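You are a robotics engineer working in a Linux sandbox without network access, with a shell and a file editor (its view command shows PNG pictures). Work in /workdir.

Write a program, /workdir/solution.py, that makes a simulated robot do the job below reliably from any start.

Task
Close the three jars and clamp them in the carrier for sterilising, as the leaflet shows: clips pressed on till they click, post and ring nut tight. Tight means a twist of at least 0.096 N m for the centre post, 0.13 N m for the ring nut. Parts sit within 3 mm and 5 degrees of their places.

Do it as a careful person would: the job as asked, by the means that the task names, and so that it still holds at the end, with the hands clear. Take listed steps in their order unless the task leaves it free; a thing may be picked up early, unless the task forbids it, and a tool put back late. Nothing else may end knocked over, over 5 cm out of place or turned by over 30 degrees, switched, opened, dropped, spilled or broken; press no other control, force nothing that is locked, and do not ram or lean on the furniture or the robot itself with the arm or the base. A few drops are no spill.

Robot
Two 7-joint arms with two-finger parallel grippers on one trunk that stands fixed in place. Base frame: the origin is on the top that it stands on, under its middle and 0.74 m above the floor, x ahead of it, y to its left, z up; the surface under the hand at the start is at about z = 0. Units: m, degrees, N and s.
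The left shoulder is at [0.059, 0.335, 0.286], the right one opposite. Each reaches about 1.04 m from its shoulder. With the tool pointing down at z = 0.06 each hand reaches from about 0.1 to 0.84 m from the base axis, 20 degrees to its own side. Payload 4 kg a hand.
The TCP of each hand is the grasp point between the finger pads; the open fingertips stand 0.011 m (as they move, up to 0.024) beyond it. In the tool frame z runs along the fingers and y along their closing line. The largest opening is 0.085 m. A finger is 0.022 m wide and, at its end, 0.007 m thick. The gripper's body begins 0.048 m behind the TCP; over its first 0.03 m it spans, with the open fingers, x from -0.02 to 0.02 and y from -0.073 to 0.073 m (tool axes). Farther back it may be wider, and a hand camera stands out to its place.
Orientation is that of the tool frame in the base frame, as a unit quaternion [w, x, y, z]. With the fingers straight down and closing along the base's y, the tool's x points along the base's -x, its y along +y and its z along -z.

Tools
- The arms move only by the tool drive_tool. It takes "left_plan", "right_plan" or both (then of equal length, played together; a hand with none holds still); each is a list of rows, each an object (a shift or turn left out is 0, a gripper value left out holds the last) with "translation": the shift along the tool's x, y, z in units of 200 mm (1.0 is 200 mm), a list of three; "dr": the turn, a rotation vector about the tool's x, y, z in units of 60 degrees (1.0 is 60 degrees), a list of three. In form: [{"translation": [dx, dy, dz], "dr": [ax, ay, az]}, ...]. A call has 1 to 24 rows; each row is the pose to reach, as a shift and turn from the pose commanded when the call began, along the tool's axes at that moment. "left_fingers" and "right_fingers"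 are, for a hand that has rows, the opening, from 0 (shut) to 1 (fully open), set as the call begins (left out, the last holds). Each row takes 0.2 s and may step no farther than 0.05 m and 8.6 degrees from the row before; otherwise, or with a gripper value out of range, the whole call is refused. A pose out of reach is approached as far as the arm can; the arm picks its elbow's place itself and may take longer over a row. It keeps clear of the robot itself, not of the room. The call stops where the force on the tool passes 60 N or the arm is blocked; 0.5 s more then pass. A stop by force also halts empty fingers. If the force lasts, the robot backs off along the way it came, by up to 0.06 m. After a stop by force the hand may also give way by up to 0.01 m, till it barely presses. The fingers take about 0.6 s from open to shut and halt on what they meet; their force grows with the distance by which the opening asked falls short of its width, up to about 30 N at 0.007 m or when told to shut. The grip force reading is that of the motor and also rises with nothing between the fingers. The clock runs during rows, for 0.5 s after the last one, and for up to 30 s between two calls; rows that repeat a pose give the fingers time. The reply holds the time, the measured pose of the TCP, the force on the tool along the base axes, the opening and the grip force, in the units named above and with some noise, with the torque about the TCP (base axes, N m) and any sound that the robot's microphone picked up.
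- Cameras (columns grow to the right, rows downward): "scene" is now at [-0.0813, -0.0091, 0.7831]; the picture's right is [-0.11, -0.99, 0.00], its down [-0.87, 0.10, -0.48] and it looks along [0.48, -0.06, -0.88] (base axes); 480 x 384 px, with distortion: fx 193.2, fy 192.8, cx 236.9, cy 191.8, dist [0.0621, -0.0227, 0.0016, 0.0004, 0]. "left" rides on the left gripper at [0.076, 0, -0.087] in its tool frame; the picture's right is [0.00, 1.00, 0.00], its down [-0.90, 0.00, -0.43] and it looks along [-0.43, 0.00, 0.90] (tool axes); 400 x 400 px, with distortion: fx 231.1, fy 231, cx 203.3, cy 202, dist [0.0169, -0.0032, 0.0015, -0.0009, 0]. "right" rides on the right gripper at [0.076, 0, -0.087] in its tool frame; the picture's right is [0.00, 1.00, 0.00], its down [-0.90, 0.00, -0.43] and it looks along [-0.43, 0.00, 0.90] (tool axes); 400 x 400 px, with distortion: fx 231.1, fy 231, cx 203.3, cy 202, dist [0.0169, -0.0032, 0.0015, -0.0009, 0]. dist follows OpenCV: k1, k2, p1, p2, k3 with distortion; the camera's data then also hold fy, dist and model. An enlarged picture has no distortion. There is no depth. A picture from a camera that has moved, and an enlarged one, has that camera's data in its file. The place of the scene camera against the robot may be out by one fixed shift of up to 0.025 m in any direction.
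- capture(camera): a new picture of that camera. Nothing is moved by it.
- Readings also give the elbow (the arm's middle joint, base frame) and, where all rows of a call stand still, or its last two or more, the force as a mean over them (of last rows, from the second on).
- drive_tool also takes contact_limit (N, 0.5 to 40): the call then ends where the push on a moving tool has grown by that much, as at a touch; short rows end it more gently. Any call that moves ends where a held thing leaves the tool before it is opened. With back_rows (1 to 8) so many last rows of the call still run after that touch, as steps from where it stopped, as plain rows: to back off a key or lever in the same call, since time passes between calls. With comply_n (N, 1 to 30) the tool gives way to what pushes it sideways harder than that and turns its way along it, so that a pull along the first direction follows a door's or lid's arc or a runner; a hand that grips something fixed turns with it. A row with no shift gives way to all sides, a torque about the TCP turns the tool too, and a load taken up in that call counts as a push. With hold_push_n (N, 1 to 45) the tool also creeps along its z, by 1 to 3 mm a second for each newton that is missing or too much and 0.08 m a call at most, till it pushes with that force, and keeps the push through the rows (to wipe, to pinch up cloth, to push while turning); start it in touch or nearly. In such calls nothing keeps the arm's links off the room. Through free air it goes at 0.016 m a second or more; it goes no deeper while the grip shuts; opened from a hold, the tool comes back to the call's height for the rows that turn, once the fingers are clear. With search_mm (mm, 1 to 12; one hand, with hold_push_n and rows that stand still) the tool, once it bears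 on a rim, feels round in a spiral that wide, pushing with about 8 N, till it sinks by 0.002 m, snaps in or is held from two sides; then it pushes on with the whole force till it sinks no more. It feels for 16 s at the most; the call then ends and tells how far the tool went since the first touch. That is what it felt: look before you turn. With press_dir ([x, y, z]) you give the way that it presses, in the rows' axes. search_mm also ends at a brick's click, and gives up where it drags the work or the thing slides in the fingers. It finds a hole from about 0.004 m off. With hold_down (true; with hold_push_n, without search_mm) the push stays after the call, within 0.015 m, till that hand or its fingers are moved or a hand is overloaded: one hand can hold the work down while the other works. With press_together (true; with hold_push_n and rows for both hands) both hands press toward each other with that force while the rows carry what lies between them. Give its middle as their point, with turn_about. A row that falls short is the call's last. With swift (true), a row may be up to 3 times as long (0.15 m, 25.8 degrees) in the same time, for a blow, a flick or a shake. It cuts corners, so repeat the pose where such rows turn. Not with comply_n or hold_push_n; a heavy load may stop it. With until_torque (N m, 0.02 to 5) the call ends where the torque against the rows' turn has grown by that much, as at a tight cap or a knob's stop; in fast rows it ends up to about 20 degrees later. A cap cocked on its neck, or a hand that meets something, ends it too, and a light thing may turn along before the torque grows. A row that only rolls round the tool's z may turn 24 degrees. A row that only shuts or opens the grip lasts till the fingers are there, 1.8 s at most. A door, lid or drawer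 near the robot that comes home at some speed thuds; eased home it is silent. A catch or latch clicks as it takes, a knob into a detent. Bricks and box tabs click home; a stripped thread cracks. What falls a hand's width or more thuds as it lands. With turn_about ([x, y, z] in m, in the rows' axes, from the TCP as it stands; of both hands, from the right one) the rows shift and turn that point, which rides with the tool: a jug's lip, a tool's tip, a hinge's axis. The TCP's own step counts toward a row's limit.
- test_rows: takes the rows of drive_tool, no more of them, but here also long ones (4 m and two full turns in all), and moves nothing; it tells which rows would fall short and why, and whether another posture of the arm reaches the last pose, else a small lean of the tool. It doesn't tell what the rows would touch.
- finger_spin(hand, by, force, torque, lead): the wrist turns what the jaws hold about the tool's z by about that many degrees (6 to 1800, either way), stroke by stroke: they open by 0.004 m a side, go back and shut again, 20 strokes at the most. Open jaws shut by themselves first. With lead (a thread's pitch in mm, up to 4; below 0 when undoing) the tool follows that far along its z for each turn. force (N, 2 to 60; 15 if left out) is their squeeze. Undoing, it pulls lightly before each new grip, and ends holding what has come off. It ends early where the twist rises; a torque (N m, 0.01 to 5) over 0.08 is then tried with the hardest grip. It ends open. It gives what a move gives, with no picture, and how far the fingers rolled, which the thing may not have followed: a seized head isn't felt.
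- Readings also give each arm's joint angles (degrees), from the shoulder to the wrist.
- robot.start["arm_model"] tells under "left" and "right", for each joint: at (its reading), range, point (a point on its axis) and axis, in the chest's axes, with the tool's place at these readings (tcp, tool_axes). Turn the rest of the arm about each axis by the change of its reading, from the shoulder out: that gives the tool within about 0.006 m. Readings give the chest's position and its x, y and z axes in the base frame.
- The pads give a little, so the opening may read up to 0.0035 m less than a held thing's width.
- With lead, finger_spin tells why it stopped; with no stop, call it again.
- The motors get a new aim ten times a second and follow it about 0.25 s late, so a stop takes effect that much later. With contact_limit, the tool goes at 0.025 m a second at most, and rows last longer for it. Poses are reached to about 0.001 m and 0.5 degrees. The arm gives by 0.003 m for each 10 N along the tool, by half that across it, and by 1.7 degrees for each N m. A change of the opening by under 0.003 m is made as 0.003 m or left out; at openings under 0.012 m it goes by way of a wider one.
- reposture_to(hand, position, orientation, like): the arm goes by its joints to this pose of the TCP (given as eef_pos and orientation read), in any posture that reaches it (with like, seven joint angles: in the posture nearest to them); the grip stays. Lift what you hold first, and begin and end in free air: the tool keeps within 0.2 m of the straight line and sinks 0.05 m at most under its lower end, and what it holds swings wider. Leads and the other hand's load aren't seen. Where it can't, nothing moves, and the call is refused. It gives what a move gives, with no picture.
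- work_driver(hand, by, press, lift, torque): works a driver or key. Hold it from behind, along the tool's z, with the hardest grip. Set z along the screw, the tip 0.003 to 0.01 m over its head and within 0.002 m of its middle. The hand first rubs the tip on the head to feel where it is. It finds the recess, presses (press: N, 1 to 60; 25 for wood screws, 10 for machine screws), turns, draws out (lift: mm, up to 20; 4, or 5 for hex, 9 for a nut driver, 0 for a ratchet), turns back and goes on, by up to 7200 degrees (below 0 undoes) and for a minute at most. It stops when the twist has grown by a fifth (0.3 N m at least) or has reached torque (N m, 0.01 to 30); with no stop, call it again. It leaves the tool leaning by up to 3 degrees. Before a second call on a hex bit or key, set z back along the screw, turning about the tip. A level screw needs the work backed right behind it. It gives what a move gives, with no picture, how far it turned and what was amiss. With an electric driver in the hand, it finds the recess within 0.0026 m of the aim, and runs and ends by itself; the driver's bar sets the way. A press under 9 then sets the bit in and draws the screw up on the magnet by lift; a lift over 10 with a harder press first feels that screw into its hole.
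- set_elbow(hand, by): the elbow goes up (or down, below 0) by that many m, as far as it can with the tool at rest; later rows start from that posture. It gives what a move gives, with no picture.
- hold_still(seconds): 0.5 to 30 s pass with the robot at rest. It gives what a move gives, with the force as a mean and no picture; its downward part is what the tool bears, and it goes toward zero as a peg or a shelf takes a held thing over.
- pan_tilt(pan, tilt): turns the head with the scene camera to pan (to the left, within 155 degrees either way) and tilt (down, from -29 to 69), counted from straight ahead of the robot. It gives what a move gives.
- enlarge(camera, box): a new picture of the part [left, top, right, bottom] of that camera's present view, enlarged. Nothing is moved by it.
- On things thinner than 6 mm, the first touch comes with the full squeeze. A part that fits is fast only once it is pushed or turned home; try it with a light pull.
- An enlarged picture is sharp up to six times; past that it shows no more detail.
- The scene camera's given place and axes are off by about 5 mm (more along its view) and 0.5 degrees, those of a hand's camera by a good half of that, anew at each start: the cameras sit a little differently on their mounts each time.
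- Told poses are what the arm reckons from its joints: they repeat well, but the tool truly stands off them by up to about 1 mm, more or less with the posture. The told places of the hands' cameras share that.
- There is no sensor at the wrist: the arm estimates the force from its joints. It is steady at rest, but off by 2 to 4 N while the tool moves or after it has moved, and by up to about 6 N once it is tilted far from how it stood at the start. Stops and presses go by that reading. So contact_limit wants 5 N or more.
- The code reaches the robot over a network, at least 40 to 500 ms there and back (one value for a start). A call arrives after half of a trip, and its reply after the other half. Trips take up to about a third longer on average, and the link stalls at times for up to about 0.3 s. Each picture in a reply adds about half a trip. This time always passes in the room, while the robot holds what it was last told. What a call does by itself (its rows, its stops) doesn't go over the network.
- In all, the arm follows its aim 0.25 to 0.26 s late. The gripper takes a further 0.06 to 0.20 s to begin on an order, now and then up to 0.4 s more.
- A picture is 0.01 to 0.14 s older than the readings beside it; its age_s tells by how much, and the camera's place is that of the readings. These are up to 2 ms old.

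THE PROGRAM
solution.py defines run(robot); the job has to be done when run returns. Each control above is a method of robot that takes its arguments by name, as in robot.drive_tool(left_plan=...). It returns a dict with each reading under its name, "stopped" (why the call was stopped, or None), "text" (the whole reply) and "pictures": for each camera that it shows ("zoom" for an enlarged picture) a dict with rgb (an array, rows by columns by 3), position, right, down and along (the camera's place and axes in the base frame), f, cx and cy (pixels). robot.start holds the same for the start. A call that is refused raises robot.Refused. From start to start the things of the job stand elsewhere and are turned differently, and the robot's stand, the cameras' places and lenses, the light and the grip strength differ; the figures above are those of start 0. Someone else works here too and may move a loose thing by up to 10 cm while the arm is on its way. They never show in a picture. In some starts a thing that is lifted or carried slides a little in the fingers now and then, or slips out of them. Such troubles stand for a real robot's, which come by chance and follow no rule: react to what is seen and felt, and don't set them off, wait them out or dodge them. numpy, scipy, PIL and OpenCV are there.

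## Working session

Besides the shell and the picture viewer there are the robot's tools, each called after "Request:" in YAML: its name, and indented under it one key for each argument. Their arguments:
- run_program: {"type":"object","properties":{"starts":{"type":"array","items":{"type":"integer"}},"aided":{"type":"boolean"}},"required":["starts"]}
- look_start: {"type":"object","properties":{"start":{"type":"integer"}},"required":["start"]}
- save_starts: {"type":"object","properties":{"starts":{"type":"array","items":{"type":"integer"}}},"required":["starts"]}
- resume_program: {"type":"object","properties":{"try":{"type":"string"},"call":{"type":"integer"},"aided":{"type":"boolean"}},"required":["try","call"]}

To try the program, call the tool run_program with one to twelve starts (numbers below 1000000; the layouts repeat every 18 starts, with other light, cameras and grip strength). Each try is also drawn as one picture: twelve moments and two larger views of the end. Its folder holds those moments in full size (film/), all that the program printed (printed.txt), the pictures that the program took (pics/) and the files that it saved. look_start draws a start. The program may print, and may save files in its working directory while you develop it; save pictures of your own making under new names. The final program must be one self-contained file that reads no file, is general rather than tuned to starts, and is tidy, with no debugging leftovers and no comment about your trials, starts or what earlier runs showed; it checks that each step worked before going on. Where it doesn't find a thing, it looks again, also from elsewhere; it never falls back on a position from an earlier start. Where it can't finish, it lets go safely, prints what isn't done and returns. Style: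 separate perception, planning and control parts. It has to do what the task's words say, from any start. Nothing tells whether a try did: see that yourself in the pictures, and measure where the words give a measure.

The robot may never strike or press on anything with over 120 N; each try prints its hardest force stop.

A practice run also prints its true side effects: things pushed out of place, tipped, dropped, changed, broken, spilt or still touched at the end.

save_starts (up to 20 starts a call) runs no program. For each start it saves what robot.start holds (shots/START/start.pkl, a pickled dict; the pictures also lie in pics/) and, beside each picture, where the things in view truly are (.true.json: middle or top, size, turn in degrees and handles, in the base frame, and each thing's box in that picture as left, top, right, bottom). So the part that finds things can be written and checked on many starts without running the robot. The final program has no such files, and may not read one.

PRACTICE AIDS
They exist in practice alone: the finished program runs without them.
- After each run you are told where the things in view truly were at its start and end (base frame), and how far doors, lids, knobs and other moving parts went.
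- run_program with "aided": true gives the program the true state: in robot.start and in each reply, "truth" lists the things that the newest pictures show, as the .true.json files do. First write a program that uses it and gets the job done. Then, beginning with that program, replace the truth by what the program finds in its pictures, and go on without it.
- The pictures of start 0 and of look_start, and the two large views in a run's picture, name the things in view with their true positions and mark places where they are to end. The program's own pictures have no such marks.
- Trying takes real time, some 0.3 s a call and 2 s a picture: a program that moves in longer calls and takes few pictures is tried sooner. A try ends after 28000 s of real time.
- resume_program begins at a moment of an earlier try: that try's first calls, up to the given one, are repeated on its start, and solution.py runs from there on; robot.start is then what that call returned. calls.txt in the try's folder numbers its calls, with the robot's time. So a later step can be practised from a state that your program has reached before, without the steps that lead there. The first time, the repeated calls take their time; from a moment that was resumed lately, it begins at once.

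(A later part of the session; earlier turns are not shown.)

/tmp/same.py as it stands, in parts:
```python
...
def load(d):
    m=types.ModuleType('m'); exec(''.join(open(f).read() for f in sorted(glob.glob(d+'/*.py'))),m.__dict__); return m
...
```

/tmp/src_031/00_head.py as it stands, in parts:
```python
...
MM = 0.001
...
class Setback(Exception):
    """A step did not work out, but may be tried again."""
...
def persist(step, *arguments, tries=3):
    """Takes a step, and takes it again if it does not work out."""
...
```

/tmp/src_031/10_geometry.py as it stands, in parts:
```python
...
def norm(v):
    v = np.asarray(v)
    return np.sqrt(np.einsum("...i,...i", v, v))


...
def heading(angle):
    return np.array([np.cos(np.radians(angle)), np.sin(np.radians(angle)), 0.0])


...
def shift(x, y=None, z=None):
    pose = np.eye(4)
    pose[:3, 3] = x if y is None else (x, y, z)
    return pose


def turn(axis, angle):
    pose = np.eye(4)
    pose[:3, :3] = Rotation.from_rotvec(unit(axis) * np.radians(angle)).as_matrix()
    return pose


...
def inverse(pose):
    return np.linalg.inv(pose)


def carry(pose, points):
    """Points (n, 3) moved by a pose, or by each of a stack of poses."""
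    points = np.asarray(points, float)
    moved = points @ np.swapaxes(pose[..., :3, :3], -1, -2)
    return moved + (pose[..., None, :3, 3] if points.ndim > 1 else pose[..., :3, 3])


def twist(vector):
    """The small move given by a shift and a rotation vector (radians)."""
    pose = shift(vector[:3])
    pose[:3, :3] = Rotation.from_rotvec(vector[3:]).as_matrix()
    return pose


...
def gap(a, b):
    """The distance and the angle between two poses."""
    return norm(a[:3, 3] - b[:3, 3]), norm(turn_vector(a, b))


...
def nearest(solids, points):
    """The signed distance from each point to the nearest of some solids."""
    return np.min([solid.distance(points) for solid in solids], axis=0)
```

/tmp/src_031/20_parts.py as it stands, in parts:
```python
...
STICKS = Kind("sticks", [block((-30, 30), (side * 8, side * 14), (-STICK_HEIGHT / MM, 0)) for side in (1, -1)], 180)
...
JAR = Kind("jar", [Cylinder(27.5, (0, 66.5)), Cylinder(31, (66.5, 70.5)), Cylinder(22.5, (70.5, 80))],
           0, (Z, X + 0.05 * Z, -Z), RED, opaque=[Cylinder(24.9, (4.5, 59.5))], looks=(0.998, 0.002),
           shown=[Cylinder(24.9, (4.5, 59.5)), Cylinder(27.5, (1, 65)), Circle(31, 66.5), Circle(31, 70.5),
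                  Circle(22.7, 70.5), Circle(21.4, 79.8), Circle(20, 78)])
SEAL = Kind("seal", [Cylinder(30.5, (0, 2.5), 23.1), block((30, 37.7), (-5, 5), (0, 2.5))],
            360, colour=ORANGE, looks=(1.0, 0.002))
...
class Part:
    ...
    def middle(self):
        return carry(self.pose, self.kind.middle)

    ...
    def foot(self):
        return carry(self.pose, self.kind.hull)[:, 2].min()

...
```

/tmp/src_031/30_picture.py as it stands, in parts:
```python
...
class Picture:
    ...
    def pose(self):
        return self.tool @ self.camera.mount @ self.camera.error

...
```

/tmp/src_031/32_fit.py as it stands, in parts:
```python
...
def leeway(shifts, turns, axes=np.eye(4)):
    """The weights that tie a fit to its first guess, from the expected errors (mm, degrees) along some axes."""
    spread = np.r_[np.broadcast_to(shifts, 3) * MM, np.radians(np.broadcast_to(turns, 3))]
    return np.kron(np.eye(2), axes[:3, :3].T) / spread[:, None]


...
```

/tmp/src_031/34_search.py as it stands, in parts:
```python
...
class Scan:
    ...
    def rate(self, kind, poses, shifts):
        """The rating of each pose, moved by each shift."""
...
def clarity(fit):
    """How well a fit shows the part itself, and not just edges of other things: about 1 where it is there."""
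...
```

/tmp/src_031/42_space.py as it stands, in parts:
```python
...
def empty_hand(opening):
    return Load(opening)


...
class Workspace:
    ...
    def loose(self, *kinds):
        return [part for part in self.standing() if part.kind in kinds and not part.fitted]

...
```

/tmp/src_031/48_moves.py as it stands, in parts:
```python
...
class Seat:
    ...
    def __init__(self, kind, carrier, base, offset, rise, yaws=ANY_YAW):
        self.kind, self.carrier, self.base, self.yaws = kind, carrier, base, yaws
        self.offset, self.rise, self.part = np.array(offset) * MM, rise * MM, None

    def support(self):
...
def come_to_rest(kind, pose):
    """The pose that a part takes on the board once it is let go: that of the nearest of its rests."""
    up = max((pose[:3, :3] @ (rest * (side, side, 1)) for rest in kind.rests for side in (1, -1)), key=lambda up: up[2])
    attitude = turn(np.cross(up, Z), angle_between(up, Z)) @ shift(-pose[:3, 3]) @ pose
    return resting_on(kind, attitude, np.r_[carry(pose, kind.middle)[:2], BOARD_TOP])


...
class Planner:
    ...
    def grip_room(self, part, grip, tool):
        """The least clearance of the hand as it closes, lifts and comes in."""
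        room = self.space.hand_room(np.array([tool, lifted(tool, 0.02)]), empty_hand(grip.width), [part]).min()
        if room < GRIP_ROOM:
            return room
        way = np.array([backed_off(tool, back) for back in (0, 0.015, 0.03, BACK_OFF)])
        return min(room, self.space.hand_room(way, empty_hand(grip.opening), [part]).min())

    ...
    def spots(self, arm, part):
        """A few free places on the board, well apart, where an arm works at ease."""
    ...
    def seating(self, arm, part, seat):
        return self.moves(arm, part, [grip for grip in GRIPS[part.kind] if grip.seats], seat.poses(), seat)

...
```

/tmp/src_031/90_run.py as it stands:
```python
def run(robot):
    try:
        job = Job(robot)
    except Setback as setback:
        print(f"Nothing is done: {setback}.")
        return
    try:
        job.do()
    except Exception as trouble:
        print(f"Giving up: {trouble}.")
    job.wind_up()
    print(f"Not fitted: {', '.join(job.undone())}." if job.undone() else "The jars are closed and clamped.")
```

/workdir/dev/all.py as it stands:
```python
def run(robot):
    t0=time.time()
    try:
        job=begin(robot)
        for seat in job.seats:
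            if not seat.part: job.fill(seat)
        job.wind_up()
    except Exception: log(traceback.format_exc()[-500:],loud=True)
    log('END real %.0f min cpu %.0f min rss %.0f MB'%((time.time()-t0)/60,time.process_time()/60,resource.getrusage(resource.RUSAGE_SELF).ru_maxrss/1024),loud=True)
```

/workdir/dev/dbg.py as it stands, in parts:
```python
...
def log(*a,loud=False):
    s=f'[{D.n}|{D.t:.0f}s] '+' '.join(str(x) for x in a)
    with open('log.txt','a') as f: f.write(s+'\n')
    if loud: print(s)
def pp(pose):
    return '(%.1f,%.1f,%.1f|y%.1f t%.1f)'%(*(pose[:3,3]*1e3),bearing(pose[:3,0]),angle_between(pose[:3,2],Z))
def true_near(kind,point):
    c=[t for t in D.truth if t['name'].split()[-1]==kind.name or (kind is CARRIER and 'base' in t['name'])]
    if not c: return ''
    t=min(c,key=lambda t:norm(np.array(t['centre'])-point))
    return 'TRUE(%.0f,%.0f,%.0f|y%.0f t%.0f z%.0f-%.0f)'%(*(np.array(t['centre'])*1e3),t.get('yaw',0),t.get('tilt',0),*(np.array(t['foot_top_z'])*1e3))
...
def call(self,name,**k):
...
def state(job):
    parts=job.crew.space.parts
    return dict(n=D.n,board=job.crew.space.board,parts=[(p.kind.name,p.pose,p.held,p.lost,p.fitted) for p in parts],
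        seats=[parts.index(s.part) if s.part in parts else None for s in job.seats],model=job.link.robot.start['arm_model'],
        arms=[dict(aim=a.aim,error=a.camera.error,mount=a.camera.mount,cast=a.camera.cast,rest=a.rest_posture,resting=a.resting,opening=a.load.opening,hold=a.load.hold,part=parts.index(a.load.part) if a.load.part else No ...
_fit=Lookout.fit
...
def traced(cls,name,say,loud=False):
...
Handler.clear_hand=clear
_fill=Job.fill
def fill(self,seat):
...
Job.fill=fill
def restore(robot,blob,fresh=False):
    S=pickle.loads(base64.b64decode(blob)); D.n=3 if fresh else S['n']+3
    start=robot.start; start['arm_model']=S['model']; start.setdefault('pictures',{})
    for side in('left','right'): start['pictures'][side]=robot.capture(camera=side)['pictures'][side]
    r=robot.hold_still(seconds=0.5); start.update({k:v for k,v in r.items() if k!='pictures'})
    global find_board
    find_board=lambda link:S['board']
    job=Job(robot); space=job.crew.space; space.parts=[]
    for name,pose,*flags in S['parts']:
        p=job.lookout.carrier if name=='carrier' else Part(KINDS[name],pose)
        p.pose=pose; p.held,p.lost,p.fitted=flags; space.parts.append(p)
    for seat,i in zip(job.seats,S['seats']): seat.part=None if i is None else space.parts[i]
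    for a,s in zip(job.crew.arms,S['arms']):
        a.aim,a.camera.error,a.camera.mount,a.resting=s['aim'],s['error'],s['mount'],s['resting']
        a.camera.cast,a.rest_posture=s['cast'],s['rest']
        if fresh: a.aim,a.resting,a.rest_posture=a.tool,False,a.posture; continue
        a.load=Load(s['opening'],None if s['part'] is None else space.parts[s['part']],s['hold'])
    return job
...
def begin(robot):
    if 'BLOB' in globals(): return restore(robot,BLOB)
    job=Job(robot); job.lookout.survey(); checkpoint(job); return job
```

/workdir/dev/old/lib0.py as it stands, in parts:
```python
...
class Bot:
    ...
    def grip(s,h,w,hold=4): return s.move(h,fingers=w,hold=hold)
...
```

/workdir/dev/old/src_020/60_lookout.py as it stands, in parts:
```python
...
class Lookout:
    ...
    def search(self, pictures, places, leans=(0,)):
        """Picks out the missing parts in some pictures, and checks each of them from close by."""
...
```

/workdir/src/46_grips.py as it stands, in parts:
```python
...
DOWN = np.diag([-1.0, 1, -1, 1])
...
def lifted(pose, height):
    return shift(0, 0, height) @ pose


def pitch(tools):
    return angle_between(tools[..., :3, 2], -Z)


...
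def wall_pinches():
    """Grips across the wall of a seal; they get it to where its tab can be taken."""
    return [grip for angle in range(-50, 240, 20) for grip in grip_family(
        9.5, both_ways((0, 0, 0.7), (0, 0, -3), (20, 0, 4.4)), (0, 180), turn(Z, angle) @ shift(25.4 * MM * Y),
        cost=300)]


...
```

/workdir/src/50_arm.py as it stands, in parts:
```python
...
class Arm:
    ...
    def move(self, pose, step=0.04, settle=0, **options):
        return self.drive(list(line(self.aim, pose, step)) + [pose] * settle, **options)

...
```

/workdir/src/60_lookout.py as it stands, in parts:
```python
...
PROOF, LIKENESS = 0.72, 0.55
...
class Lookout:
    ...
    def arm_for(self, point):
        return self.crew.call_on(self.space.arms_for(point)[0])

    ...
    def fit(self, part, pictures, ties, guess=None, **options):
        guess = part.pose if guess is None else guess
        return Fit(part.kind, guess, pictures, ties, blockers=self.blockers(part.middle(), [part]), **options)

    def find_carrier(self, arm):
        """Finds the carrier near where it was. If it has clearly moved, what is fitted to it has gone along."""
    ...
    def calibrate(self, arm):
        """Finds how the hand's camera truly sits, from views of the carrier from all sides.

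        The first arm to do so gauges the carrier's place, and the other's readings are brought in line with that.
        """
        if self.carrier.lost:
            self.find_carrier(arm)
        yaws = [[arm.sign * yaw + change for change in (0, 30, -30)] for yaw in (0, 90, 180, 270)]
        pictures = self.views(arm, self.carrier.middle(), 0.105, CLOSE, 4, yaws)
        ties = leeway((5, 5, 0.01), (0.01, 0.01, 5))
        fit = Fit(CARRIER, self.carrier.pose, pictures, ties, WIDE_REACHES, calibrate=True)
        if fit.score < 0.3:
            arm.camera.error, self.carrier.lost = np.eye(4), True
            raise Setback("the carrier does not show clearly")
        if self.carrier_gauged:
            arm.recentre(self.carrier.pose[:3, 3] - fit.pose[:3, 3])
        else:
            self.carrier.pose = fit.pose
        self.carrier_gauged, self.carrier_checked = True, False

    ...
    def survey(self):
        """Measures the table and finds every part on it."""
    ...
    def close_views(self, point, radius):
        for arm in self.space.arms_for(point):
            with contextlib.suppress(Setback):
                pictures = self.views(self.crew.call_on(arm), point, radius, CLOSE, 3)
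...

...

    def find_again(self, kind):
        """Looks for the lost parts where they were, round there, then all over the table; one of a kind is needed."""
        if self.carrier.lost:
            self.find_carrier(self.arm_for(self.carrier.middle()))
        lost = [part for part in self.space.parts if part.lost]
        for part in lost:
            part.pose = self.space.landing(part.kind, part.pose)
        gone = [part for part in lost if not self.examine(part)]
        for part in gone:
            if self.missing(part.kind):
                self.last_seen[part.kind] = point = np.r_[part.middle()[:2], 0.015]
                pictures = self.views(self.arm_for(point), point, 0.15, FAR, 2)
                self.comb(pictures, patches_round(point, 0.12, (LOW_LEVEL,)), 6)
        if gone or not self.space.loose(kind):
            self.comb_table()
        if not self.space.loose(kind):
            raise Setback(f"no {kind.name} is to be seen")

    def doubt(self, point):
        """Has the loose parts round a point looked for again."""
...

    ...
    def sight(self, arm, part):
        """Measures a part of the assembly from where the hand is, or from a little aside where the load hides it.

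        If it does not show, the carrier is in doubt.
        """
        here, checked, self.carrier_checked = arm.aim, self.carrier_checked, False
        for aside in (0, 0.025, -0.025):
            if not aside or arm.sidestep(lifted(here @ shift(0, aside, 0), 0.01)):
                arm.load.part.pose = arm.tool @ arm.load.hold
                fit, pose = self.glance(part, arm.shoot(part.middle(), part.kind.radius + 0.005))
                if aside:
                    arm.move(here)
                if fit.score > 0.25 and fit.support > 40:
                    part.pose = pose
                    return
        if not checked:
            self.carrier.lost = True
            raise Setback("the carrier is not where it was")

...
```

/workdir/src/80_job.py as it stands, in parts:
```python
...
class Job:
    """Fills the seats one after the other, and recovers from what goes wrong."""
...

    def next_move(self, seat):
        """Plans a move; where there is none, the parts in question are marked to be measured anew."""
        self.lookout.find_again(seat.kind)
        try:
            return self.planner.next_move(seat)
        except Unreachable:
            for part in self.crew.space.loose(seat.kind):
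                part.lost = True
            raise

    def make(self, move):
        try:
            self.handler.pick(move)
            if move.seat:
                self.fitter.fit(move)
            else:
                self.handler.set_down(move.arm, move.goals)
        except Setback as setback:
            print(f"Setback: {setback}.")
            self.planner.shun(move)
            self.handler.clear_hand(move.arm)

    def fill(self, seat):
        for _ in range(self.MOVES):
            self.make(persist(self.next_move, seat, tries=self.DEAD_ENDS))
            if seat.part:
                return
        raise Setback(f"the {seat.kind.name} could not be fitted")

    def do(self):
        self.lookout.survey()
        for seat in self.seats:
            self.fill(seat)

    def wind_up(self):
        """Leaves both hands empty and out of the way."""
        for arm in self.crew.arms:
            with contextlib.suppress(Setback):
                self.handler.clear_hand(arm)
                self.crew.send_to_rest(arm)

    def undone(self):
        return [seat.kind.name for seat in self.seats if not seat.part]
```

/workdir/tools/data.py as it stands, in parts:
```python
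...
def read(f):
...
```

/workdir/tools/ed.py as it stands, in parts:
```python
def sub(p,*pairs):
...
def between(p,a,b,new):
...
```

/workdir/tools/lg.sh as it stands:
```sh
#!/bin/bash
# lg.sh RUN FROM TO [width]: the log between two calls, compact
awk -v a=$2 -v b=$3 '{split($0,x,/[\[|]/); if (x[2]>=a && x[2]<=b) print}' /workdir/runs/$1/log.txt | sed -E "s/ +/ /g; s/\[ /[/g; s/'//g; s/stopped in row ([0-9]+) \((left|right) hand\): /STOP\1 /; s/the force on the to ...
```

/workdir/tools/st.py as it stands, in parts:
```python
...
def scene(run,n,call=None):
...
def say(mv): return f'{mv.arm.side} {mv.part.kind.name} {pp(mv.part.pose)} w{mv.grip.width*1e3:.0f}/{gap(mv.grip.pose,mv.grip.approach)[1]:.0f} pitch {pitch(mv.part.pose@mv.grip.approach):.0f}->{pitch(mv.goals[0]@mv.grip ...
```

```bash
cd /workdir/tools && export OMP_NUM_THREADS=1 && cat > /tmp/t1.py <<'EOF'
from st import *
import time
def sealpose(x,y,z,yaw,tilt,way):
    return shift(x*MM,y*MM,z*MM)@turn(heading(way),tilt)@turn(Z,yaw)
crew,sp,pl,seats=scene('030_start103',481)
seat=next(s for s in seats if not s.part)
print([(p.kind.name,pp(p.pose)) for p in sp.parts if p.kind in(SEAL,STICKS)])
seals=sp.loose(SEAL)
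for p in seals[1:]: sp.parts.remove(p)
s=seals[0]
for way in (0,90,180,270):
    s.pose=sealpose(444.8,230.9,16.2,-128.9,8.4,way); t=time.time()
    try: print(way,say(pl.next_move(seat))[:200],'%.0fs'%(time.time()-t))
    except Setback as e: print(way,e,'%.0fs'%(time.time()-t))
EOF
PYTHONPATH=. python3 /tmp/t1.py; grep -E "identify seal" ../runs/030_start103/log.txt | tail -3 | cut -c1-200;  grep -E "identify seal" ../runs/030_start61/log.txt | tail -5 | cut -c1-200
```

```text
[387|720s]   identify seal 0.84 c1.11 (443.9,231.4,16.5|y-128.9 t9.1) mid [441.4 228.5  17.3] TRUE(442,227,16|y-39 t9 z8-24) [381, 384, 387]
[490|875s]   identify seal 0.84 c1.11 (444.6,230.4,16.0|y-128.9 t8.5) mid [442.2 227.5  16.8] TRUE(442,227,16|y-39 t9 z8-24) [484, 487, 490]
[499|890s]   identify seal 0.84 c1.11 (444.8,230.9,16.2|y-128.9 t8.4) mid [442.4 228.1  17. ] TRUE(442,227,16|y-39 t9 z8-24) [493, 496, 499]
[903|1799s]   identify seal 0.78 c0.99 (445.8,28.5,12.2|y-125.1 t0.7) mid [443.7  25.5  13.5] TRUE(447,24,11|y15 t0 z10-13) [896, 899, 903]
[903|1799s]   identify seal 0.20 c0.05 (438.0,-18.0,105.5|y157.6 t15.8) mid [434.5 -16.5 105.7] TRUE(408,22,38|y-40 t113 z-4-81) [887, 890, 893]
[914|1823s]   identify seal 0.82 c1.00 (332.5,205.4,16.9|y-54.1 t8.8) mid [334.6 202.3  17.7] TRUE(335,202,16|y35 t9 z8-25) [906, 910, 914]
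[923|1840s]   identify seal 0.78 c0.93 (445.9,28.5,11.7|y-110.2 t0.3) mid [444.7  25.1  13. ] TRUE(447,24,11|y15 t0 z10-13) [917, 920, 923]
[933|1866s]   identify seal 0.79 c1.02 (445.7,28.5,12.3|y-126.0 t0.3) mid [443.6  25.5  13.6] TRUE(447,24,11|y15 t0 z10-13) [926, 929, 933]Traceback (most recent call last):
  File "/tmp/t1.py", line 1, in <module>
    from st import *
  File "/workdir/tools/st.py", line 2, in <module>
    from pc2 import *
  File "/workdir/tools/pc2.py", line 3, in <module>
    from plancheck import *
  File "/workdir/tools/plancheck.py", line 5, in <module>
    G=source('89'); globals().update({k:v for k,v in G.items() if not k.startswith('__')})
  File "/workdir/tools/data.py", line 7, in source
    if f.split('/')[-1][:2]<=upto: exec(compile(open(f).read(),f,'exec'),G)
                                   ~~~~^^^^^^^^^^^^^^^^^^^^^^^^^^^^^^^^^^^^
  File "/workdir/src/00_head.py", line 11, in <module>
    import cv2
ModuleNotFoundError: No module named 'cv2'
```

```bash
cd /workdir/tools && export OMP_NUM_THREADS=1 && cat > py.sh <<'EOF'
#!/bin/bash
export OMP_NUM_THREADS=1; cd /workdir/tools; PYTHONPATH=/workdir/tools:$PYTHONPATH exec python3 "$@"
EOF
chmod +x py.sh; ./py.sh /tmp/t1.py
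```

```text
[('seal', '(351,-55,89|y-180 t0)'), ('seal', '(434,-5,89|y60 t0)'), ('sticks', '(465,235,18|y180 t0)'), ('sticks', '(368,236,18|y180 t0)'), ('sticks', '(274,236,18|y-180 t0)'), ('seal', '(444,231,15|y-129 t9)')]
0 left seal (445,231,16|y-129 t8) w10/0 pitch 10->15 SEAT ['(435,-104,89|y-60 t0)'] cost 782 0s
90 left seal (445,231,16|y-129 t8) w10/0 pitch 21->15 SEAT ['(435,-104,89|y-60 t0)'] cost 404 1s
180 left seal (445,231,16|y-129 t8) w10/0 pitch 22->15 SEAT ['(435,-104,89|y-60 t0)'] cost 408 1s
270 left seal (445,231,16|y-129 t8) w10/0 pitch 12->15 SEAT ['(435,-104,89|y-60 t0)'] cost 792 0s
```

```bash
cd /workdir/tools && cat > /tmp/t1.py <<'EOF'
from st import *
import time
crew,sp,pl,seats=scene('030_start103',481)
seat=next(s for s in seats if not s.part)
s=sp.loose(SEAL)[0]; print(s.pose[:3,2], s.pose[:3,0])
P=s.pose
for dz in (0,1,-1):
    s.pose=lifted(P,dz*MM); t=time.time()
    try: print(dz,say(pl.next_move(seat))[:200],'%.0fs'%(time.time()-t))
    except Setback as e: print(dz,e,'%.0fs'%(time.time()-t))
EOF
./py.sh /tmp/t1.py; ls ../runs/030_start61/state*; tools/lg.sh 2>/dev/null; cd ..; tools/lg.sh 030_start61 487 560 170 | grep -vE "drive|repos|view" | head -50
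```

```text
[-0.2 -0.   1. ] [-0.6 -0.8 -0.1]
0 left seal (444,231,15|y-129 t9) w10/18 pitch 25->27 DOWN ['(367,137,15|y-124 t9)', '(463,138,15|y-64 t9)', '(468,136,15|y-154 t9)'] cost 630 12s
1 left seal (444,231,16|y-129 t9) w10/0 pitch 10->15 SEAT ['(435,-104,89|y-60 t0)'] cost 800 0s
-1 left seal (444,231,14|y-129 t9) w10/18 pitch 19->19 DOWN ['(467,137,15|y-124 t9)', '(369,134,15|y176 t9)', '(468,136,15|y-154 t9)'] cost 645 11s
../runs/030_start61/state348.pkl
../runs/030_start61/state378.pkl
../runs/030_start61/state407.pkl
../runs/030_start61/state462.pkl
../runs/030_start61/state487.pkl
[487|987s] DONE jar (383.1,-103.8,18.7|y-74.7 t0.0) TRUE(383,-104,59|y14 t0 z19-99)
[487|987s] next_move left seal (414.7,235.3,18.0|y180.0 t0.0) w10/0 pitch 15->15 SEAT (383.2,-5.4,89.2|y60.1 t0.0) cost 240 cpu 1.4
[491|997s] fit seal 0.80/282 c1.09 (415.1,235.1,19.4|y180.0 t0.0) d [0.4 -0.2 1.4] 0.0 TRUE(411,235,19|y-90 t0 z18-21)
[497|1005s] fit seal 0.82/270 c1.05 (415.4,235.4,19.6|y179.9 t0.0) d [0.2 0.4 1.6] 0.1 TRUE(411,235,19|y-89 t0 z18-21)
[497|1005s] fit held_seal 0.82/271 c1.05 (415.5,235.5,19.8|y179.9 t0.3) d [0.1 0. 1.8] 0.3 TRUE(411,235,19|y-89 t0 z18-21)
[497|1005s] measure_hold hold (42.9,-0.7,11.9|y-179.9 t165.1) seen (42.5,-0.7,10.2|y-179.9 t164.7) cpu 0.2
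[500|1009s] fit held_seal 0.65/270 c1.05 (414.9,235.2,44.2|y179.9 t0.3) d [-0. -0. -0.] 0.0 TRUE(411,235,44|y-89 t0 z43-45)
[500|1009s] fit held_seal 0.67/270 c1.07 (414.7,235.2,43.3|y-180.0 t0.5) d [-0.2 -0. -0.9] 0.8 TRUE(411,235,44|y-89 t0 z43-45)
[500|1009s] pick cpu 0.8
[501|1014s] posture [39.3, 35.8, -17.7, 94.6, 27.5, 60.8, 49.2]
[501|1014s] line_up SETBACK the left arm was stopped: STOP18 the held thing left the tool
[501|1014s] CLEAR HAND <run_path>.Setback: the left arm was stopped: STOP18 the held thing left the tool
[512|1032s] identify seal 0.27 c0.21 (376.7,-18.0,104.1|y48.0 t36.2) mid [379.6 -15.8 105.2] TRUE(447,24,11|y15 t0 z10-13) [506, 509, 512]
[527|1062s] identify seal 0.79 c1.01 (445.8,28.0,12.0|y-75.1 t0.6) mid [446.7 24.5 13.2] TRUE(447,24,11|y15 t0 z10-13) [521, 524, 527]
[527|1062s] follow_leads 9 places missing [] cpu 3.4
[527|1062s] next_move left seal (318.3,235.6,18.0|y179.9 t0.0) w10/0 pitch 29->29 SEAT (383.2,-5.4,89.2|y60.1 t0.0) cost 354 cpu 0.8
[533|1078s] fit seal 0.81/142 c0.80 (319.4,235.0,19.5|y179.9 t0.0) d [1.1 -0.7 1.5] 0.0 TRUE(315,235,19|y-90 t0 z18-21)
[538|1086s] fit seal 0.58/37 c0.33 (318.9,234.1,19.6|y179.6 t0.0) d [-0.5 -0.9 1.6] 0.3 TRUE(315,235,19|y-90 t0 z18-21)
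[538|1086s] fit held_seal 0.65/36 c0.24 (318.3,234.3,25.6|y178.4 t6.3) d [-0.7 0.3 7.2] 6.4 TRUE(315,235,19|y-90 t0 z18-21)
[538|1086s] measure_hold hold (-40.0,-0.7,3.8|y0.3 t151.0) seen (-35.9,-0.6,-2.6|y1.9 t144.8) cpu 0.2
[541|1089s] fit held_seal 0.57/36 c0.22 (318.5,234.3,50.6|y178.4 t6.3) d [0.1 -0. -0. ] 0.0 TRUE(315,235,44|y-90 t0 z43-46)
[541|1089s] fit held_seal 0.66/38 c0.27 (319.5,234.3,47.4|y178.7 t8.7) d [1. 0. -3.4] 2.5 TRUE(315,235,44|y-90 t0 z43-46)
[541|1089s] pick cpu 1.1
[544|1102s] posture [24.3, 19.1, -12.3, 100.6, 8.7, 71.5, 13.7]
[544|1102s] line_up SETBACK the left arm was stopped: stopped (left hand): the held thing left the tool
[544|1102s] CLEAR HAND <run_path>.Setback: the left arm was stopped: stopped (left hand): the held thing left the tool
[554|1118s] identify seal 0.81 c1.01 (332.1,205.7,17.3|y-54.3 t9.1) mid [334.2 202.6 18. ] TRUE(335,202,16|y35 t9 z8-25) [548, 551, 554]
[554|1118s] next_move left seal (222.8,235.1,18.0|y179.9 t0.0) w10/0 pitch 29->29 SEAT (383.2,-5.4,89.2|y60.1 t0.0) cost 673 cpu 0.4
```

```bash
cd /workdir/tools && cat > /tmp/t1.py <<'EOF'
from st import *
import time
crew,sp,pl,seats=scene('030_start103',481)
seat=next(s for s in seats if not s.part)
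s=sp.loose(SEAL)[0]; arm=crew.arms[0]
W=wall_pinches()
ok=[(i,pl.rate(arm,s,g,s.pose@g.approach)) for i,g in enumerate(W)]
print([(i,round(r[0]*1e3,1),len(r[1][0])) for i,r in ok if r[0]>0.0025])
for way in (pl.standing_up,pl.laying_aside):
    pl.patience=pl.PATIENCE; t=time.time()
    print([say(m) if not isinstance(m.goals,itertools.chain) else (setattr(m,'goals',list(m.goals)),say(m))[1][:140] for m in itertools.islice(way(arm,s,seat),3)],pl.patience,time.time()-t)
pl.patience=pl.PATIENCE
for sp_ in pl.spots(arm,s):
  out=[]
  for yaw in range(0,360,30):
    s.pose=come_to_rest(SEAL,shift(sp_)@turn(Z,yaw)); out.append(int(any(pl.seating(arm,s,seat))))
  print(sp_*1e3,out)
EOF
./py.sh /tmp/t1.py
```

```text
[]
[] 2485.5 0.06277132034301758
[] 2499.0 0.007057666778564453
[364.9 134.3  10. ] [1, 1, 1, 1, 1, 1, 1, 1, 1, 1, 1, 1]
[464.9 134.2  10. ] [1, 1, 1, 1, 1, 1, 1, 1, 1, 1, 1, 1]
[264.8  94.4  10. ] [1, 1, 1, 1, 1, 1, 1, 1, 1, 1, 0, 0]
```

```bash
cd /workdir/tools && cat > /tmp/t1.py <<'EOF'
from st import *
import time
crew,sp,pl,seats=scene('030_start103',481)
seat=next(s for s in seats if not s.part)
s=sp.loose(SEAL)[0]; arm=crew.arms[0]
print('foot',s.foot()*1e3)
W=wall_pinches()
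for i,g in enumerate(W):
    if i%8<4 and i%4<2:
        tool=s.pose@g.approach
        c=carry(tool,empty_hand(g.opening).corners)
        st=[nearest(empty_hand(g.opening).solids,carry(inverse(tool)@p.pose,p.kind.surface)).min()*1e3 for p in sp.loose(STICKS)]
        print(i,(tool[:3,3]*1e3).round(),'room %.1f ground %.1f sticks %.1f'%(pl.grip_room(s,g,tool)*1e3,nearest(sp.ground,c).min()*1e3,min(st)))
EOF
./py.sh /tmp/t1.py; cd ..; python3 - <<'EOF'
import pickle
from PIL import Image
import numpy as np
ims=[pickle.load(open(f'/workdir/runs/030_start103/p/{n}.pkl','rb'))['data']['rgb'] for n in (493,496,499)]
Image.fromarray(np.concatenate(ims,1).astype('uint8')).save('/workdir/v/a.png')
EOF
```

```text
foot 10.027395140452972
0 [440. 205.  40.] room 0.5 ground 3.2 sticks -3.0
1 [441. 205.  36.] room -2.2 ground -0.5 sticks -3.2
8 [449. 207.  41.] room -0.7 ground 4.5 sticks -2.3
9 [449. 207.  37.] room -1.8 ground 0.8 sticks -3.6
16 [456. 211.  42.] room -0.7 ground 5.0 sticks -1.8
17 [457. 212.  39.] room -2.6 ground 1.4 sticks -3.5
24 [462. 218.  43.] room -0.7 ground 5.7 sticks -1.4
25 [462. 218.  40.] room -2.5 ground 2.1 sticks -3.3
32 [465. 227.  44.] room -0.5 ground 6.5 sticks -0.9
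33 [465. 227.  40.] room -1.7 ground 2.8 sticks -3.1
40 [465. 235.  44.] room -0.1 ground 7.1 sticks -0.7
41 [465. 235.  41.] room -2.3 ground 3.4 sticks -3.5
48 [461. 244.  44.] room -0.0 ground 6.4 sticks -1.2
49 [462. 244.  40.] room -2.7 ground 2.7 sticks -3.3
56 [456. 250.  43.] room -0.9 ground 5.7 sticks -1.7
57 [456. 250.  40.] room -3.0 ground 2.0 sticks -3.5
64 [448. 255.  42.] room -5.1 ground 5.0 sticks -2.2
65 [449. 255.  38.] room -5.3 ground 1.3 sticks -3.5
72 [440. 256.  41.] room -3.6 ground 4.4 sticks -2.6
73 [440. 256.  37.] room -3.7 ground 0.8 sticks -3.0
80 [431. 254.  39.] room -4.9 ground 2.9 sticks -2.2
81 [432. 255.  36.] room -5.0 ground -0.7 sticks -3.7
88 [423. 250.  38.] room -3.3 ground 0.9 sticks -2.2
89 [424. 250.  34.] room -3.7 ground -2.7 sticks -3.5
96 [418. 243.  37.] room -1.6 ground -0.5 sticks -2.6
97 [419. 243.  33.] room -1.7 ground -4.1 sticks -3.6
104 [415. 235.  36.] room 0.2 ground -1.1 sticks -2.5
105 [416. 235.  33.] room -2.1 ground -4.8 sticks -2.8
112 [415. 226.  36.] room 0.1 ground -1.0 sticks -5.3
113 [416. 226.  33.] room -1.9 ground -4.6 sticks -5.3
```

View /workdir/v/a.png

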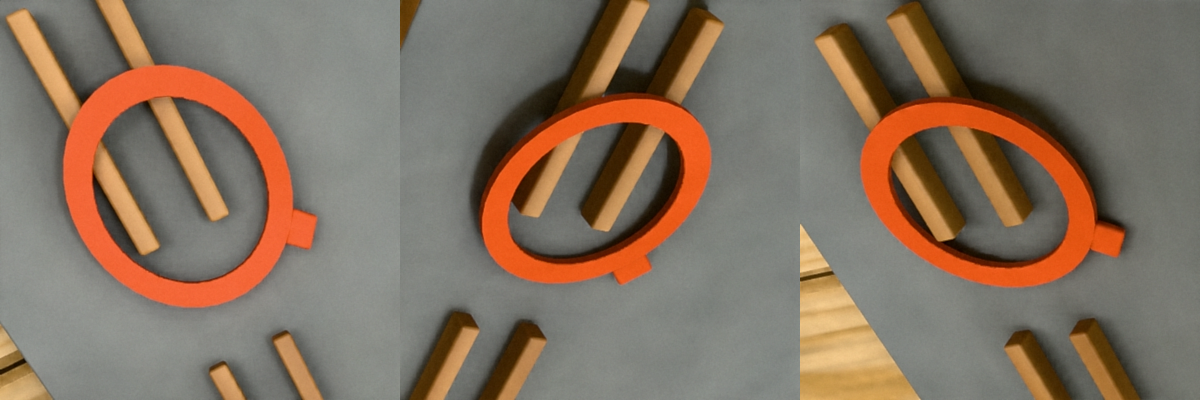

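```bash
cd /workdir/tools && cat > sealmc.py <<'EOF'
"""Random rest poses of a dropped seal, and whether the planner finds a move."""
from st import *
import time,sys
from scipy.optimize import minimize
crew,sp,pl,seats=scene('030_start103',481)
seat=next(s for s in seats if not s.part); s=sp.loose(SEAL)[0]
rng=np.random.default_rng(int(sys.argv[1])); where=sys.argv[2]
pts=SEAL.surface
def rest(xy,yaw):
    solids=sp.ground+sp.solids([s])
    def pose(v):
        p=shift(xy[0],xy[1],0.03)@twist(np.r_[0,0,0,v[0],v[1],0])@turn(Z,yaw)
        for _ in range(12): p=lifted(p,-nearest(solids,carry(p,pts)).min())
        return p
    r=min((minimize(lambda v:pose(v)[2,3]*1e3,x0,method='Nelder-Mead',options=dict(initial_simplex=x0+np.array([[0,0],[.1,0],[0,.1]]),xatol=2e-3,fatol=.02)) for x0 in [np.zeros(2)]),key=lambda r:r.fun)
    return pose(r.x)
n=0
while n<int(sys.argv[3]):
    if where=='sticks': xy=np.array([rng.uniform(0.24,0.5),0.235+rng.uniform(-0.04,0.03)])
    else: xy=sp.parts[0].pose[:2,3]+heading(rng.uniform(0,360))[:2]*rng.uniform(0.085,0.135)
    yaw=rng.uniform(0,360)
    if nearest(sp.solids([s]),carry(shift(xy[0],xy[1],0.034)@turn(Z,yaw),pts)).min()<0.001: continue
    s.pose=rest(xy,yaw); n+=1; t=time.time()
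    try:
        m=pl.next_move(seat); r=norm(m.grip.pose[:2,3]-m.grip.pose[:2,2]*m.grip.pose[2,3]/m.grip.pose[2,2]*0)
        print(pp(s.pose),'%s w%.1f/%.0f pitch %.0f %s cost %.0f'%(m.arm.side[0],m.grip.width*1e3,gap(m.grip.pose,m.grip.approach)[1],pitch(s.pose@m.grip.approach),'SEAT' if m.seat else 'DOWN',m.cost),'%.0fs'%(time.time()-t))
    except Setback as e: print(pp(s.pose),'NONE','%.0fs'%(time.time()-t))
EOF
(./py.sh sealmc.py 1 sticks 24 > /tmp/a.txt &  ./py.sh sealmc.py 2 carrier 24 > /tmp/b.txt; wait); paste /tmp/a.txt /tmp/b.txt | column -t -s$'\t'; python3 -c "
import json;print([t['name'] for t in json.load(open('/workdir/shots/0/pics/000_scene.true.json'))])" 2>&1 | tail -1 | cut -c1-400
```

```text
TypeError: string indices must be integers, not 'str'bash: column: command not found
```

```bash
cd /workdir; paste /tmp/a.txt /tmp/b.txt; python3 -c "
import pickle;print(sorted({t['name'] for t in pickle.load(open('/workdir/runs/030_start103/p/499.pkl','rb'))['truth']}))"
```

```text
(373,262,16|y51 t10) l w9.5/0 pitch 10 DOWN cost 553 2s	(503,8,15|y-97 t12) l w9.5/18 pitch 31 DOWN cost 642 19s
(487,217,15|y153 t9) l w9.5/0 pitch 29 DOWN cost 505 3s	(344,-149,15|y54 t10) l w10.0/0 pitch 25 SEAT cost 746 0s
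(455,224,16|y-163 t11) l w9.5/0 pitch 31 DOWN cost 561 3s	(298,-6,15|y152 t8) l w9.5/0 pitch 8 DOWN cost 510 2s
(247,248,15|y-166 t10) r w10.0/0 pitch 14 SEAT cost 715 0s	(317,-154,12|y-114 t4) r w10.0/0 pitch 12 SEAT cost 760 0s
(326,250,18|y110 t12) l w9.5/0 pitch 15 DOWN cost 518 2s	(333,4,18|y124 t12) l w10.0/0 pitch 5 SEAT cost 783 0s
(358,204,15|y145 t9) l w10.0/0 pitch 31 SEAT cost 416 0s	(352,64,10|y170 t0) l w10.0/0 pitch 15 SEAT cost 827 0s
(293,213,15|y-90 t9) l w10.0/0 pitch 13 SEAT cost 846 0s	(375,-140,19|y37 t9) r w9.5/0 pitch 26 DOWN cost 762 3s
(313,229,18|y-7 t0) l w9.5/0 pitch 20 DOWN cost 454 2s	(445,68,14|y-115 t8) l w9.5/0 pitch 8 DOWN cost 495 2s
(490,246,15|y-166 t10) l w9.5/0 pitch 13 DOWN cost 584 3s	(292,-67,20|y-51 t18) r w9.5/0 pitch 18 DOWN cost 727 3s
(312,206,15|y-11 t9) l w9.5/0 pitch 28 DOWN cost 507 3s	(286,-6,10|y-139 t0) l w9.5/0 pitch 0 DOWN cost 542 3s
(374,203,15|y-136 t9) l w9.5/0 pitch 9 DOWN cost 488 2s	(347,39,15|y77 t10) l w9.5/0 pitch 10 DOWN cost 515 3s
(442,238,15|y-30 t9) l w10.0/0 pitch 24 SEAT cost 808 0s	(306,33,10|y-147 t0) r w10.0/0 pitch 0 SEAT cost 717 1s
(250,232,15|y165 t9) r w9.5/0 pitch 18 DOWN cost 760 2s	(326,-131,17|y-23 t7) r w9.5/0 pitch 17 DOWN cost 727 3s
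(256,240,15|y-53 t9) r w10.0/0 pitch 9 SEAT cost 670 0s	(407,-169,15|y-138 t10) r w9.5/0 pitch 10 DOWN cost 685 2s
(394,213,15|y-58 t9) l w9.5/0 pitch 9 DOWN cost 484 2s	(364,-160,15|y15 t10) l w10.0/0 pitch 23 SEAT cost 764 0s
(372,231,18|y-89 t0) l w10.0/0 pitch 15 SEAT cost 348 1s	(369,71,14|y-78 t7) l w10.0/0 pitch 22 SEAT cost 790 0s
(278,252,17|y-115 t14) r w10.0/0 pitch 14 SEAT cost 670 0s	(506,-47,15|y4 t23) l w9.5/33 pitch 12 DOWN cost 811 12s
(445,208,15|y-71 t9) l w10.0/0 pitch 14 SEAT cost 819 0s	(513,-67,12|y112 t24) NONE 13s
(290,201,15|y-52 t9) l w9.5/0 pitch 28 DOWN cost 510 3s	(506,-23,15|y131 t17) l w9.5/18 pitch 6 DOWN cost 637 15s
(464,256,16|y170 t12) l w9.5/18 pitch 11 DOWN cost 598 14s	(331,-120,18|y-33 t7) r w9.5/0 pitch 15 DOWN cost 749 3s
(311,195,14|y-128 t8) l w9.5/0 pitch 28 DOWN cost 511 2s	(492,-76,19|y75 t0) r w9.5/0 pitch 20 DOWN cost 751 3s
(427,253,17|y102 t11) l w9.5/0 pitch 14 DOWN cost 524 3s	(292,-103,23|y23 t9) r w9.5/0 pitch 9 DOWN cost 637 3s
(296,240,15|y-70 t9) r w10.0/0 pitch 9 SEAT cost 693 0s	(512,-128,10|y-74 t10) NONE 18s
(491,206,15|y174 t9) l w9.5/0 pitch 11 DOWN cost 475 2s	(533,-11,7|y-138 t12) NONE 14s
['carrier base', 'centre post', 'glass lid', 'little coulis jar', 'ring nut', 'rubber seal', 'spring clip', 'three-armed holder']
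```

```bash
cd /workdir; cat > /tmp/t2.py <<'EOF'
import re,glob,collections
import numpy as np
S=collections.defaultdict(list)
for f in sorted(glob.glob('/workdir/runs/0[23][0-9]_start*/log.txt')):
    if int(f.split('/')[3][:3])<24: continue
    L=open(f).read().split('\n'); kind=None; fits=[]
    for l in L:
        m=re.search(r'next_move (left|right) (\w+) .*(SEAT|DOWN)',l)
        if m: kind=m[2]; fits=[]; picked=False
        if re.search(r'\] pick ',l): fits=[]
        m=re.search(r'  fit (carrier|jar|post|holder) ([\d.]+)/(\d+) c([\d.]+)',l)
        if m: fits.append((float(m[2]),int(m[3]),float(m[4]),f.split('/')[3]+l[:l.index('|')]))
        if '] line_up (' in l and fits: S[kind].append(fits[-1]+(len(fits),))
for k,v in S.items():
    v.sort(); print(k,len(v),'med %.2f'%v[len(v)//2][0],v[:5]); print('    by clarity',sorted(v,key=lambda t:t[2])[:4])
EOF
python3 /tmp/t2.py | sed 's/_start/:/g'
```

```text
seal 98 med 0.57 [(0.27, 207, 0.19, '030:61[688', 1), (0.33, 194, 0.13, '025:68[521', 1), (0.35, 167, 0.31, '030:61[582', 2), (0.41, 581, 0.57, '030:101[525', 1), (0.46, 550, 0.57, '030:105[707', 1)]
    by clarity [(0.47, 147, 0.1, '027:72[547', 2), (0.33, 194, 0.13, '025:68[521', 1), (0.63, 149, 0.16, '030:22[603', 2), (0.57, 137, 0.18, '030:98[608', 2)]
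post 34 med 0.60 [(0.49, 611, 0.72, '030:104[257', 1), (0.54, 606, 0.7, '025:65[259', 1), (0.54, 606, 0.7, '030:103[252', 1), (0.54, 608, 0.67, '027:78[251', 1), (0.54, 638, 0.68, '030:98[284', 1)]
    by clarity [(0.56, 594, 0.66, '030:22[377', 1), (0.54, 608, 0.67, '027:78[251', 1), (0.58, 598, 0.67, '030:99[244', 1), (0.54, 638, 0.68, '030:98[284', 1)]
jar 100 med 0.57 [(0.4, 374, 0.4, '027:75[486', 1), (0.44, 371, 0.54, '027:74[607', 1), (0.44, 373, 0.43, '025:65[316', 1), (0.46, 391, 0.55, '027:72[358', 1), (0.48, 338, 0.3, '027:75[511', 1)]
    by clarity [(0.48, 338, 0.3, '027:75[511', 1), (0.51, 371, 0.36, '030:105[532', 1), (0.53, 379, 0.38, '027:55[319', 1), (0.53, 336, 0.39, '027:57[442', 1)]
lid 91 med 0.60 [(0.39, 448, 0.22, '030:104[531', 1), (0.44, 395, 0.23, '027:76[637', 1), (0.47, 539, 0.92, '025:54[579', 1), (0.49, 454, 0.84, '025:54[523', 1), (0.5, 402, 0.66, '027:75[738', 1)]
    by clarity [(0.56, 429, 0.13, '030:22[673', 1), (0.39, 448, 0.22, '030:104[531', 1), (0.55, 412, 0.22, '025:71[733', 1), (0.44, 395, 0.23, '027:76[637', 1)]
clip 97 med 0.61 [(0.26, 387, 0.27, '030:22[1015', 2), (0.26, 455, 0.27, '030:22[1138', 1), (0.27, 434, 0.15, '030:22[1216', 1), (0.27, 443, 0.2, '030:22[1254', 1), (0.27, 447, 0.19, '030:22[1099', 1)]
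    by clarity [(0.59, 468, 0.05, '025:68[914', 1), (0.51, 452, 0.07, '030:22[959', 1), (0.63, 405, 0.07, '025:68[786', 1), (0.63, 412, 0.08, '025:68[726', 1)]
holder 28 med 0.71 [(0.47, 14, 0.0, '025:69[1144', 1), (0.53, 199, 0.73, '025:63[889', 1), (0.58, 166, 0.66, '027:78[1003', 1), (0.6, 26, 0.51, '025:54[900', 1), (0.62, 101, 0.99, '030:104[865', 2)]
    by clarity [(0.47, 14, 0.0, '025:69[1144', 1), (0.76, 86, 0.37, '027:74[1141', 2), (0.81, 78, 0.48, '027:55[981', 1), (0.83, 73, 0.5, '027:76[949', 1)]
nut 28 med 0.71 [(0.61, 319, 1.07, '027:54[882', 1), (0.62, 247, 0.57, '027:78[1059', 1), (0.63, 321, 0.97, '030:98[1056', 1), (0.64, 301, 1.04, '027:76[1048', 1), (0.65, 244, 0.79, '025:54[955', 1)]
    by clarity [(0.62, 247, 0.57, '027:78[1059', 1), (0.7, 297, 0.71, '030:102[968', 1), (0.65, 244, 0.79, '025:54[955', 1), (0.69, 248, 0.8, '027:75[1125', 1)]
```

```bash
cd /workdir/tools && cat > /tmp/e2.py <<'EOF'
from ed import *
S='/workdir/src/'
sub(S+'60_lookout.py',
'''                if fit.score > 0.25 and fit.support > 40:''','''                if fit.score > (0.25 if checked else 0.37) and fit.support > 40:''',
'''        If it does not show, the carrier is in doubt.''','''        If it does not show clearly, the carrier is in doubt, unless that has just been checked.''',
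'''            raise Setback("the carrier is not where it was")''','''            raise Setback(f"the {part.kind.name} does not show where it should be")''',
'''        if self.carrier.lost:
            self.find_carrier(self.arm_for(self.carrier.middle()))
        lost = ''','''        lost = ''',
'''    def find_again(self, kind):''','''    def check_carrier(self):
        """Finds the carrier again. A jar that no longer stands in its ring is lost, with all that was on it."""
        self.find_carrier(self.arm_for(self.carrier.middle()))
        for jar in [part for part in self.space.parts if part.fitted and part.kind is JAR]:
            pictures = self.close_views(jar.middle(), JAR.radius + 0.015)
            if pictures and clarity(self.fit(jar, pictures, leeway(2, 2))) < LIKENESS:
                for part in self.space.parts:
                    if part.fitted and norm((part.middle() - jar.middle())[:2]) < 0.02:
                        part.fitted, part.lost = False, True

    def find_again(self, kind):''')
sub(S+'48_moves.py',
'''        self.offset, self.rise, self.part = np.array(offset) * MM, rise * MM, None
''','''        self.offset, self.rise = np.array(offset) * MM, rise * MM
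        self.part, self.moves = None, 0
''')
between(S+'80_job.py','    def next_move(self, seat):','    def make(self, move):','''    def open_seats(self):
        return [seat for seat in self.seats if not seat.part]

    def next_move(self):
        """Plans a move for the first open seat; where there is none, the parts in question are to be measured anew."""
        if self.lookout.carrier.lost:
            self.lookout.check_carrier()
            for seat in self.seats:
                seat.part = seat.part if seat.part and seat.part.fitted else None
        seat = self.open_seats()[0]
        self.lookout.find_again(seat.kind)
        try:
            return self.planner.next_move(seat)
        except Unreachable:
            for part in self.crew.space.loose(seat.kind):
                part.lost = True
            raise

''')
between(S+'80_job.py','    def fill(self, seat):','    def wind_up(self):','''    def do(self):
        while seats := self.open_seats():
            if seats[0].moves == self.MOVES:
                raise Setback(f"the {seats[0].kind.name} could not be fitted")
            seats[0].moves += 1
            self.make(persist(self.next_move, tries=self.DEAD_ENDS))

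''')
between(S+'80_job.py','\n    def undone(self):',None,'\n\n')
sub(S+'90_run.py','''        job.do()
''','''        job.lookout.survey()
        job.do()
''','''    print(f"Not fitted: {', '.join(job.undone())}." if job.undone() else "The jars are closed and clamped.")''',
'''    undone = ", ".join(seat.kind.name for seat in job.open_seats())
    print(f"Not fitted: {undone}." if undone else "The jars are closed and clamped.")''')
D='/workdir/dev/'
between(D+'dbg.py','_fill=Job.fill','def restore(','''_make=Job.make
def make(self,move):
    _make(self,move); seat=move.seat
    if seat and seat.part:
        self.link.call('hold_still',seconds=0.5)
        pickle.dump(state(self),open(f'state{D.n}.pkl','wb')); log('DONE',seat.kind.name,pp(seat.part.pose),true_near(seat.kind,seat.part.middle()))
Job.make=make
traced(Lookout,'check_carrier',lambda s,r:[p.kind.name for p in s.space.parts if p.lost],loud=True)
traced(Arm,'recentre',lambda s,r,e:f'{s.side} {e*1e3}')
''')
sub(D+'dbg.py','arms=[dict(aim=a.aim,','arms=[dict(aim=a.aim,offset=a.offset,',"        a.camera.cast,a.rest_posture=s['cast'],s['rest']\n","        a.camera.cast,a.rest_posture,a.offset=s['cast'],s['rest'],s.get('offset',np.eye(4))\n")
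sub(D+'all.py','''        for seat in job.seats:
            if not seat.part: job.fill(seat)
''','''        job.do()
''')
EOF
./py.sh /tmp/e2.py; cd ..; tail -25 src/80_job.py; cat src/90_run.py; ./build.sh; python3 tools/lint.py 2>&1 | tail; ls dev; ls shots | tr '\n' ' '
```

```text
            self.handler.pick(move)
            if move.seat:
                self.fitter.fit(move)
            else:
                self.handler.set_down(move.arm, move.goals)
        except Setback as setback:
            print(f"Setback: {setback}.")
            self.planner.shun(move)
            self.handler.clear_hand(move.arm)

    def do(self):
        while seats := self.open_seats():
            if seats[0].moves == self.MOVES:
                raise Setback(f"the {seats[0].kind.name} could not be fitted")
            seats[0].moves += 1
            self.make(persist(self.next_move, tries=self.DEAD_ENDS))

    def wind_up(self):
        """Leaves both hands empty and out of the way."""
        for arm in self.crew.arms:
            with contextlib.suppress(Setback):
                self.handler.clear_hand(arm)
                self.crew.send_to_rest(arm)


def run(robot):
    try:
        job = Job(robot)
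    except Setback as setback:
        print(f"Nothing is done: {setback}.")
        return
    try:
        job.lookout.survey()
        job.do()
    except Exception as trouble:
        print(f"Giving up: {trouble}.")
    job.wind_up()
    undone = ", ".join(seat.kind.name for seat in job.open_seats())
    print(f"Not fitted: {undone}." if undone else "The jars are closed and clamped.")
unused ['slanted']
unknown attributes ['Refused', 'start', 'vertices']
unread attributes []
lines 2715 longest 120 over 120: 0
all.py
dbg.py
entry.py
exp_nut.py
exp_seal.py
old
solution_fallback.py
survey.py
swivel.py
0 1 10 108 11 110 111 112 113 114 115 116 117 118 119 12 120 121 122 123 124 126 13 14 144 15 16 162 17 180 2 22 3 36 37 38 39 4 40 41 42 43 44 45 46 47 48 49 5 50 51 52 53 57 6 7 72 73 74 75 76 77 78 79 8 80 81 82 83 84 85 86 87 88 89 9 93 94 
```

```bash
cd /workdir; ls runs/030_start99 | tr '\n' ' '; ls runs/030_start99/pics | head -5; for r in 030_start99 030_start22 030_start61 030_start103 031_start108; do python3 -c "
import json,glob;f=sorted(glob.glob('runs/$r/pics/*left.json'))[:1];print(f,[json.load(open(x)).get('f',None) or json.load(open(x)) for x in f])" | cut -c1-300; done; ls dev/old | tr '\n' ' '; grep -n slanted src/*.py
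```

```text
calls.txt film film.png log.txt moves.pkl o p pics printed.txt solution.py state227.pkl state258.pkl state288.pkl state314.pkl state340.pkl state389.pkl state428.pkl state468.pkl state495.pkl state521.pkl state546.pkl state617.pkl 000_left.json
000_left.png
000_right.json
000_right.png
000_scene.json
['runs/030_start99/pics/000_left.json'] [231.1]
['runs/030_start22/pics/000_left.json'] [231.1]
['runs/030_start61/pics/000_left.json'] [231.1]
['runs/030_start103/pics/000_left.json'] [231.1]
['runs/031_start108/pics/000_left.json'] [231.1]
e1.py e2.py e3.py e4.py e5.py e6.py e7.py e8.py lib0.py src_020 src/44_views.py:5:def slanted(azimuth, tilt):
src/44_views.py:10:DIRECTIONS = np.array([Z] + [slanted(azimuth, tilt) for tilt, step in ((14, 45), (28, 30), (42, 30))
```

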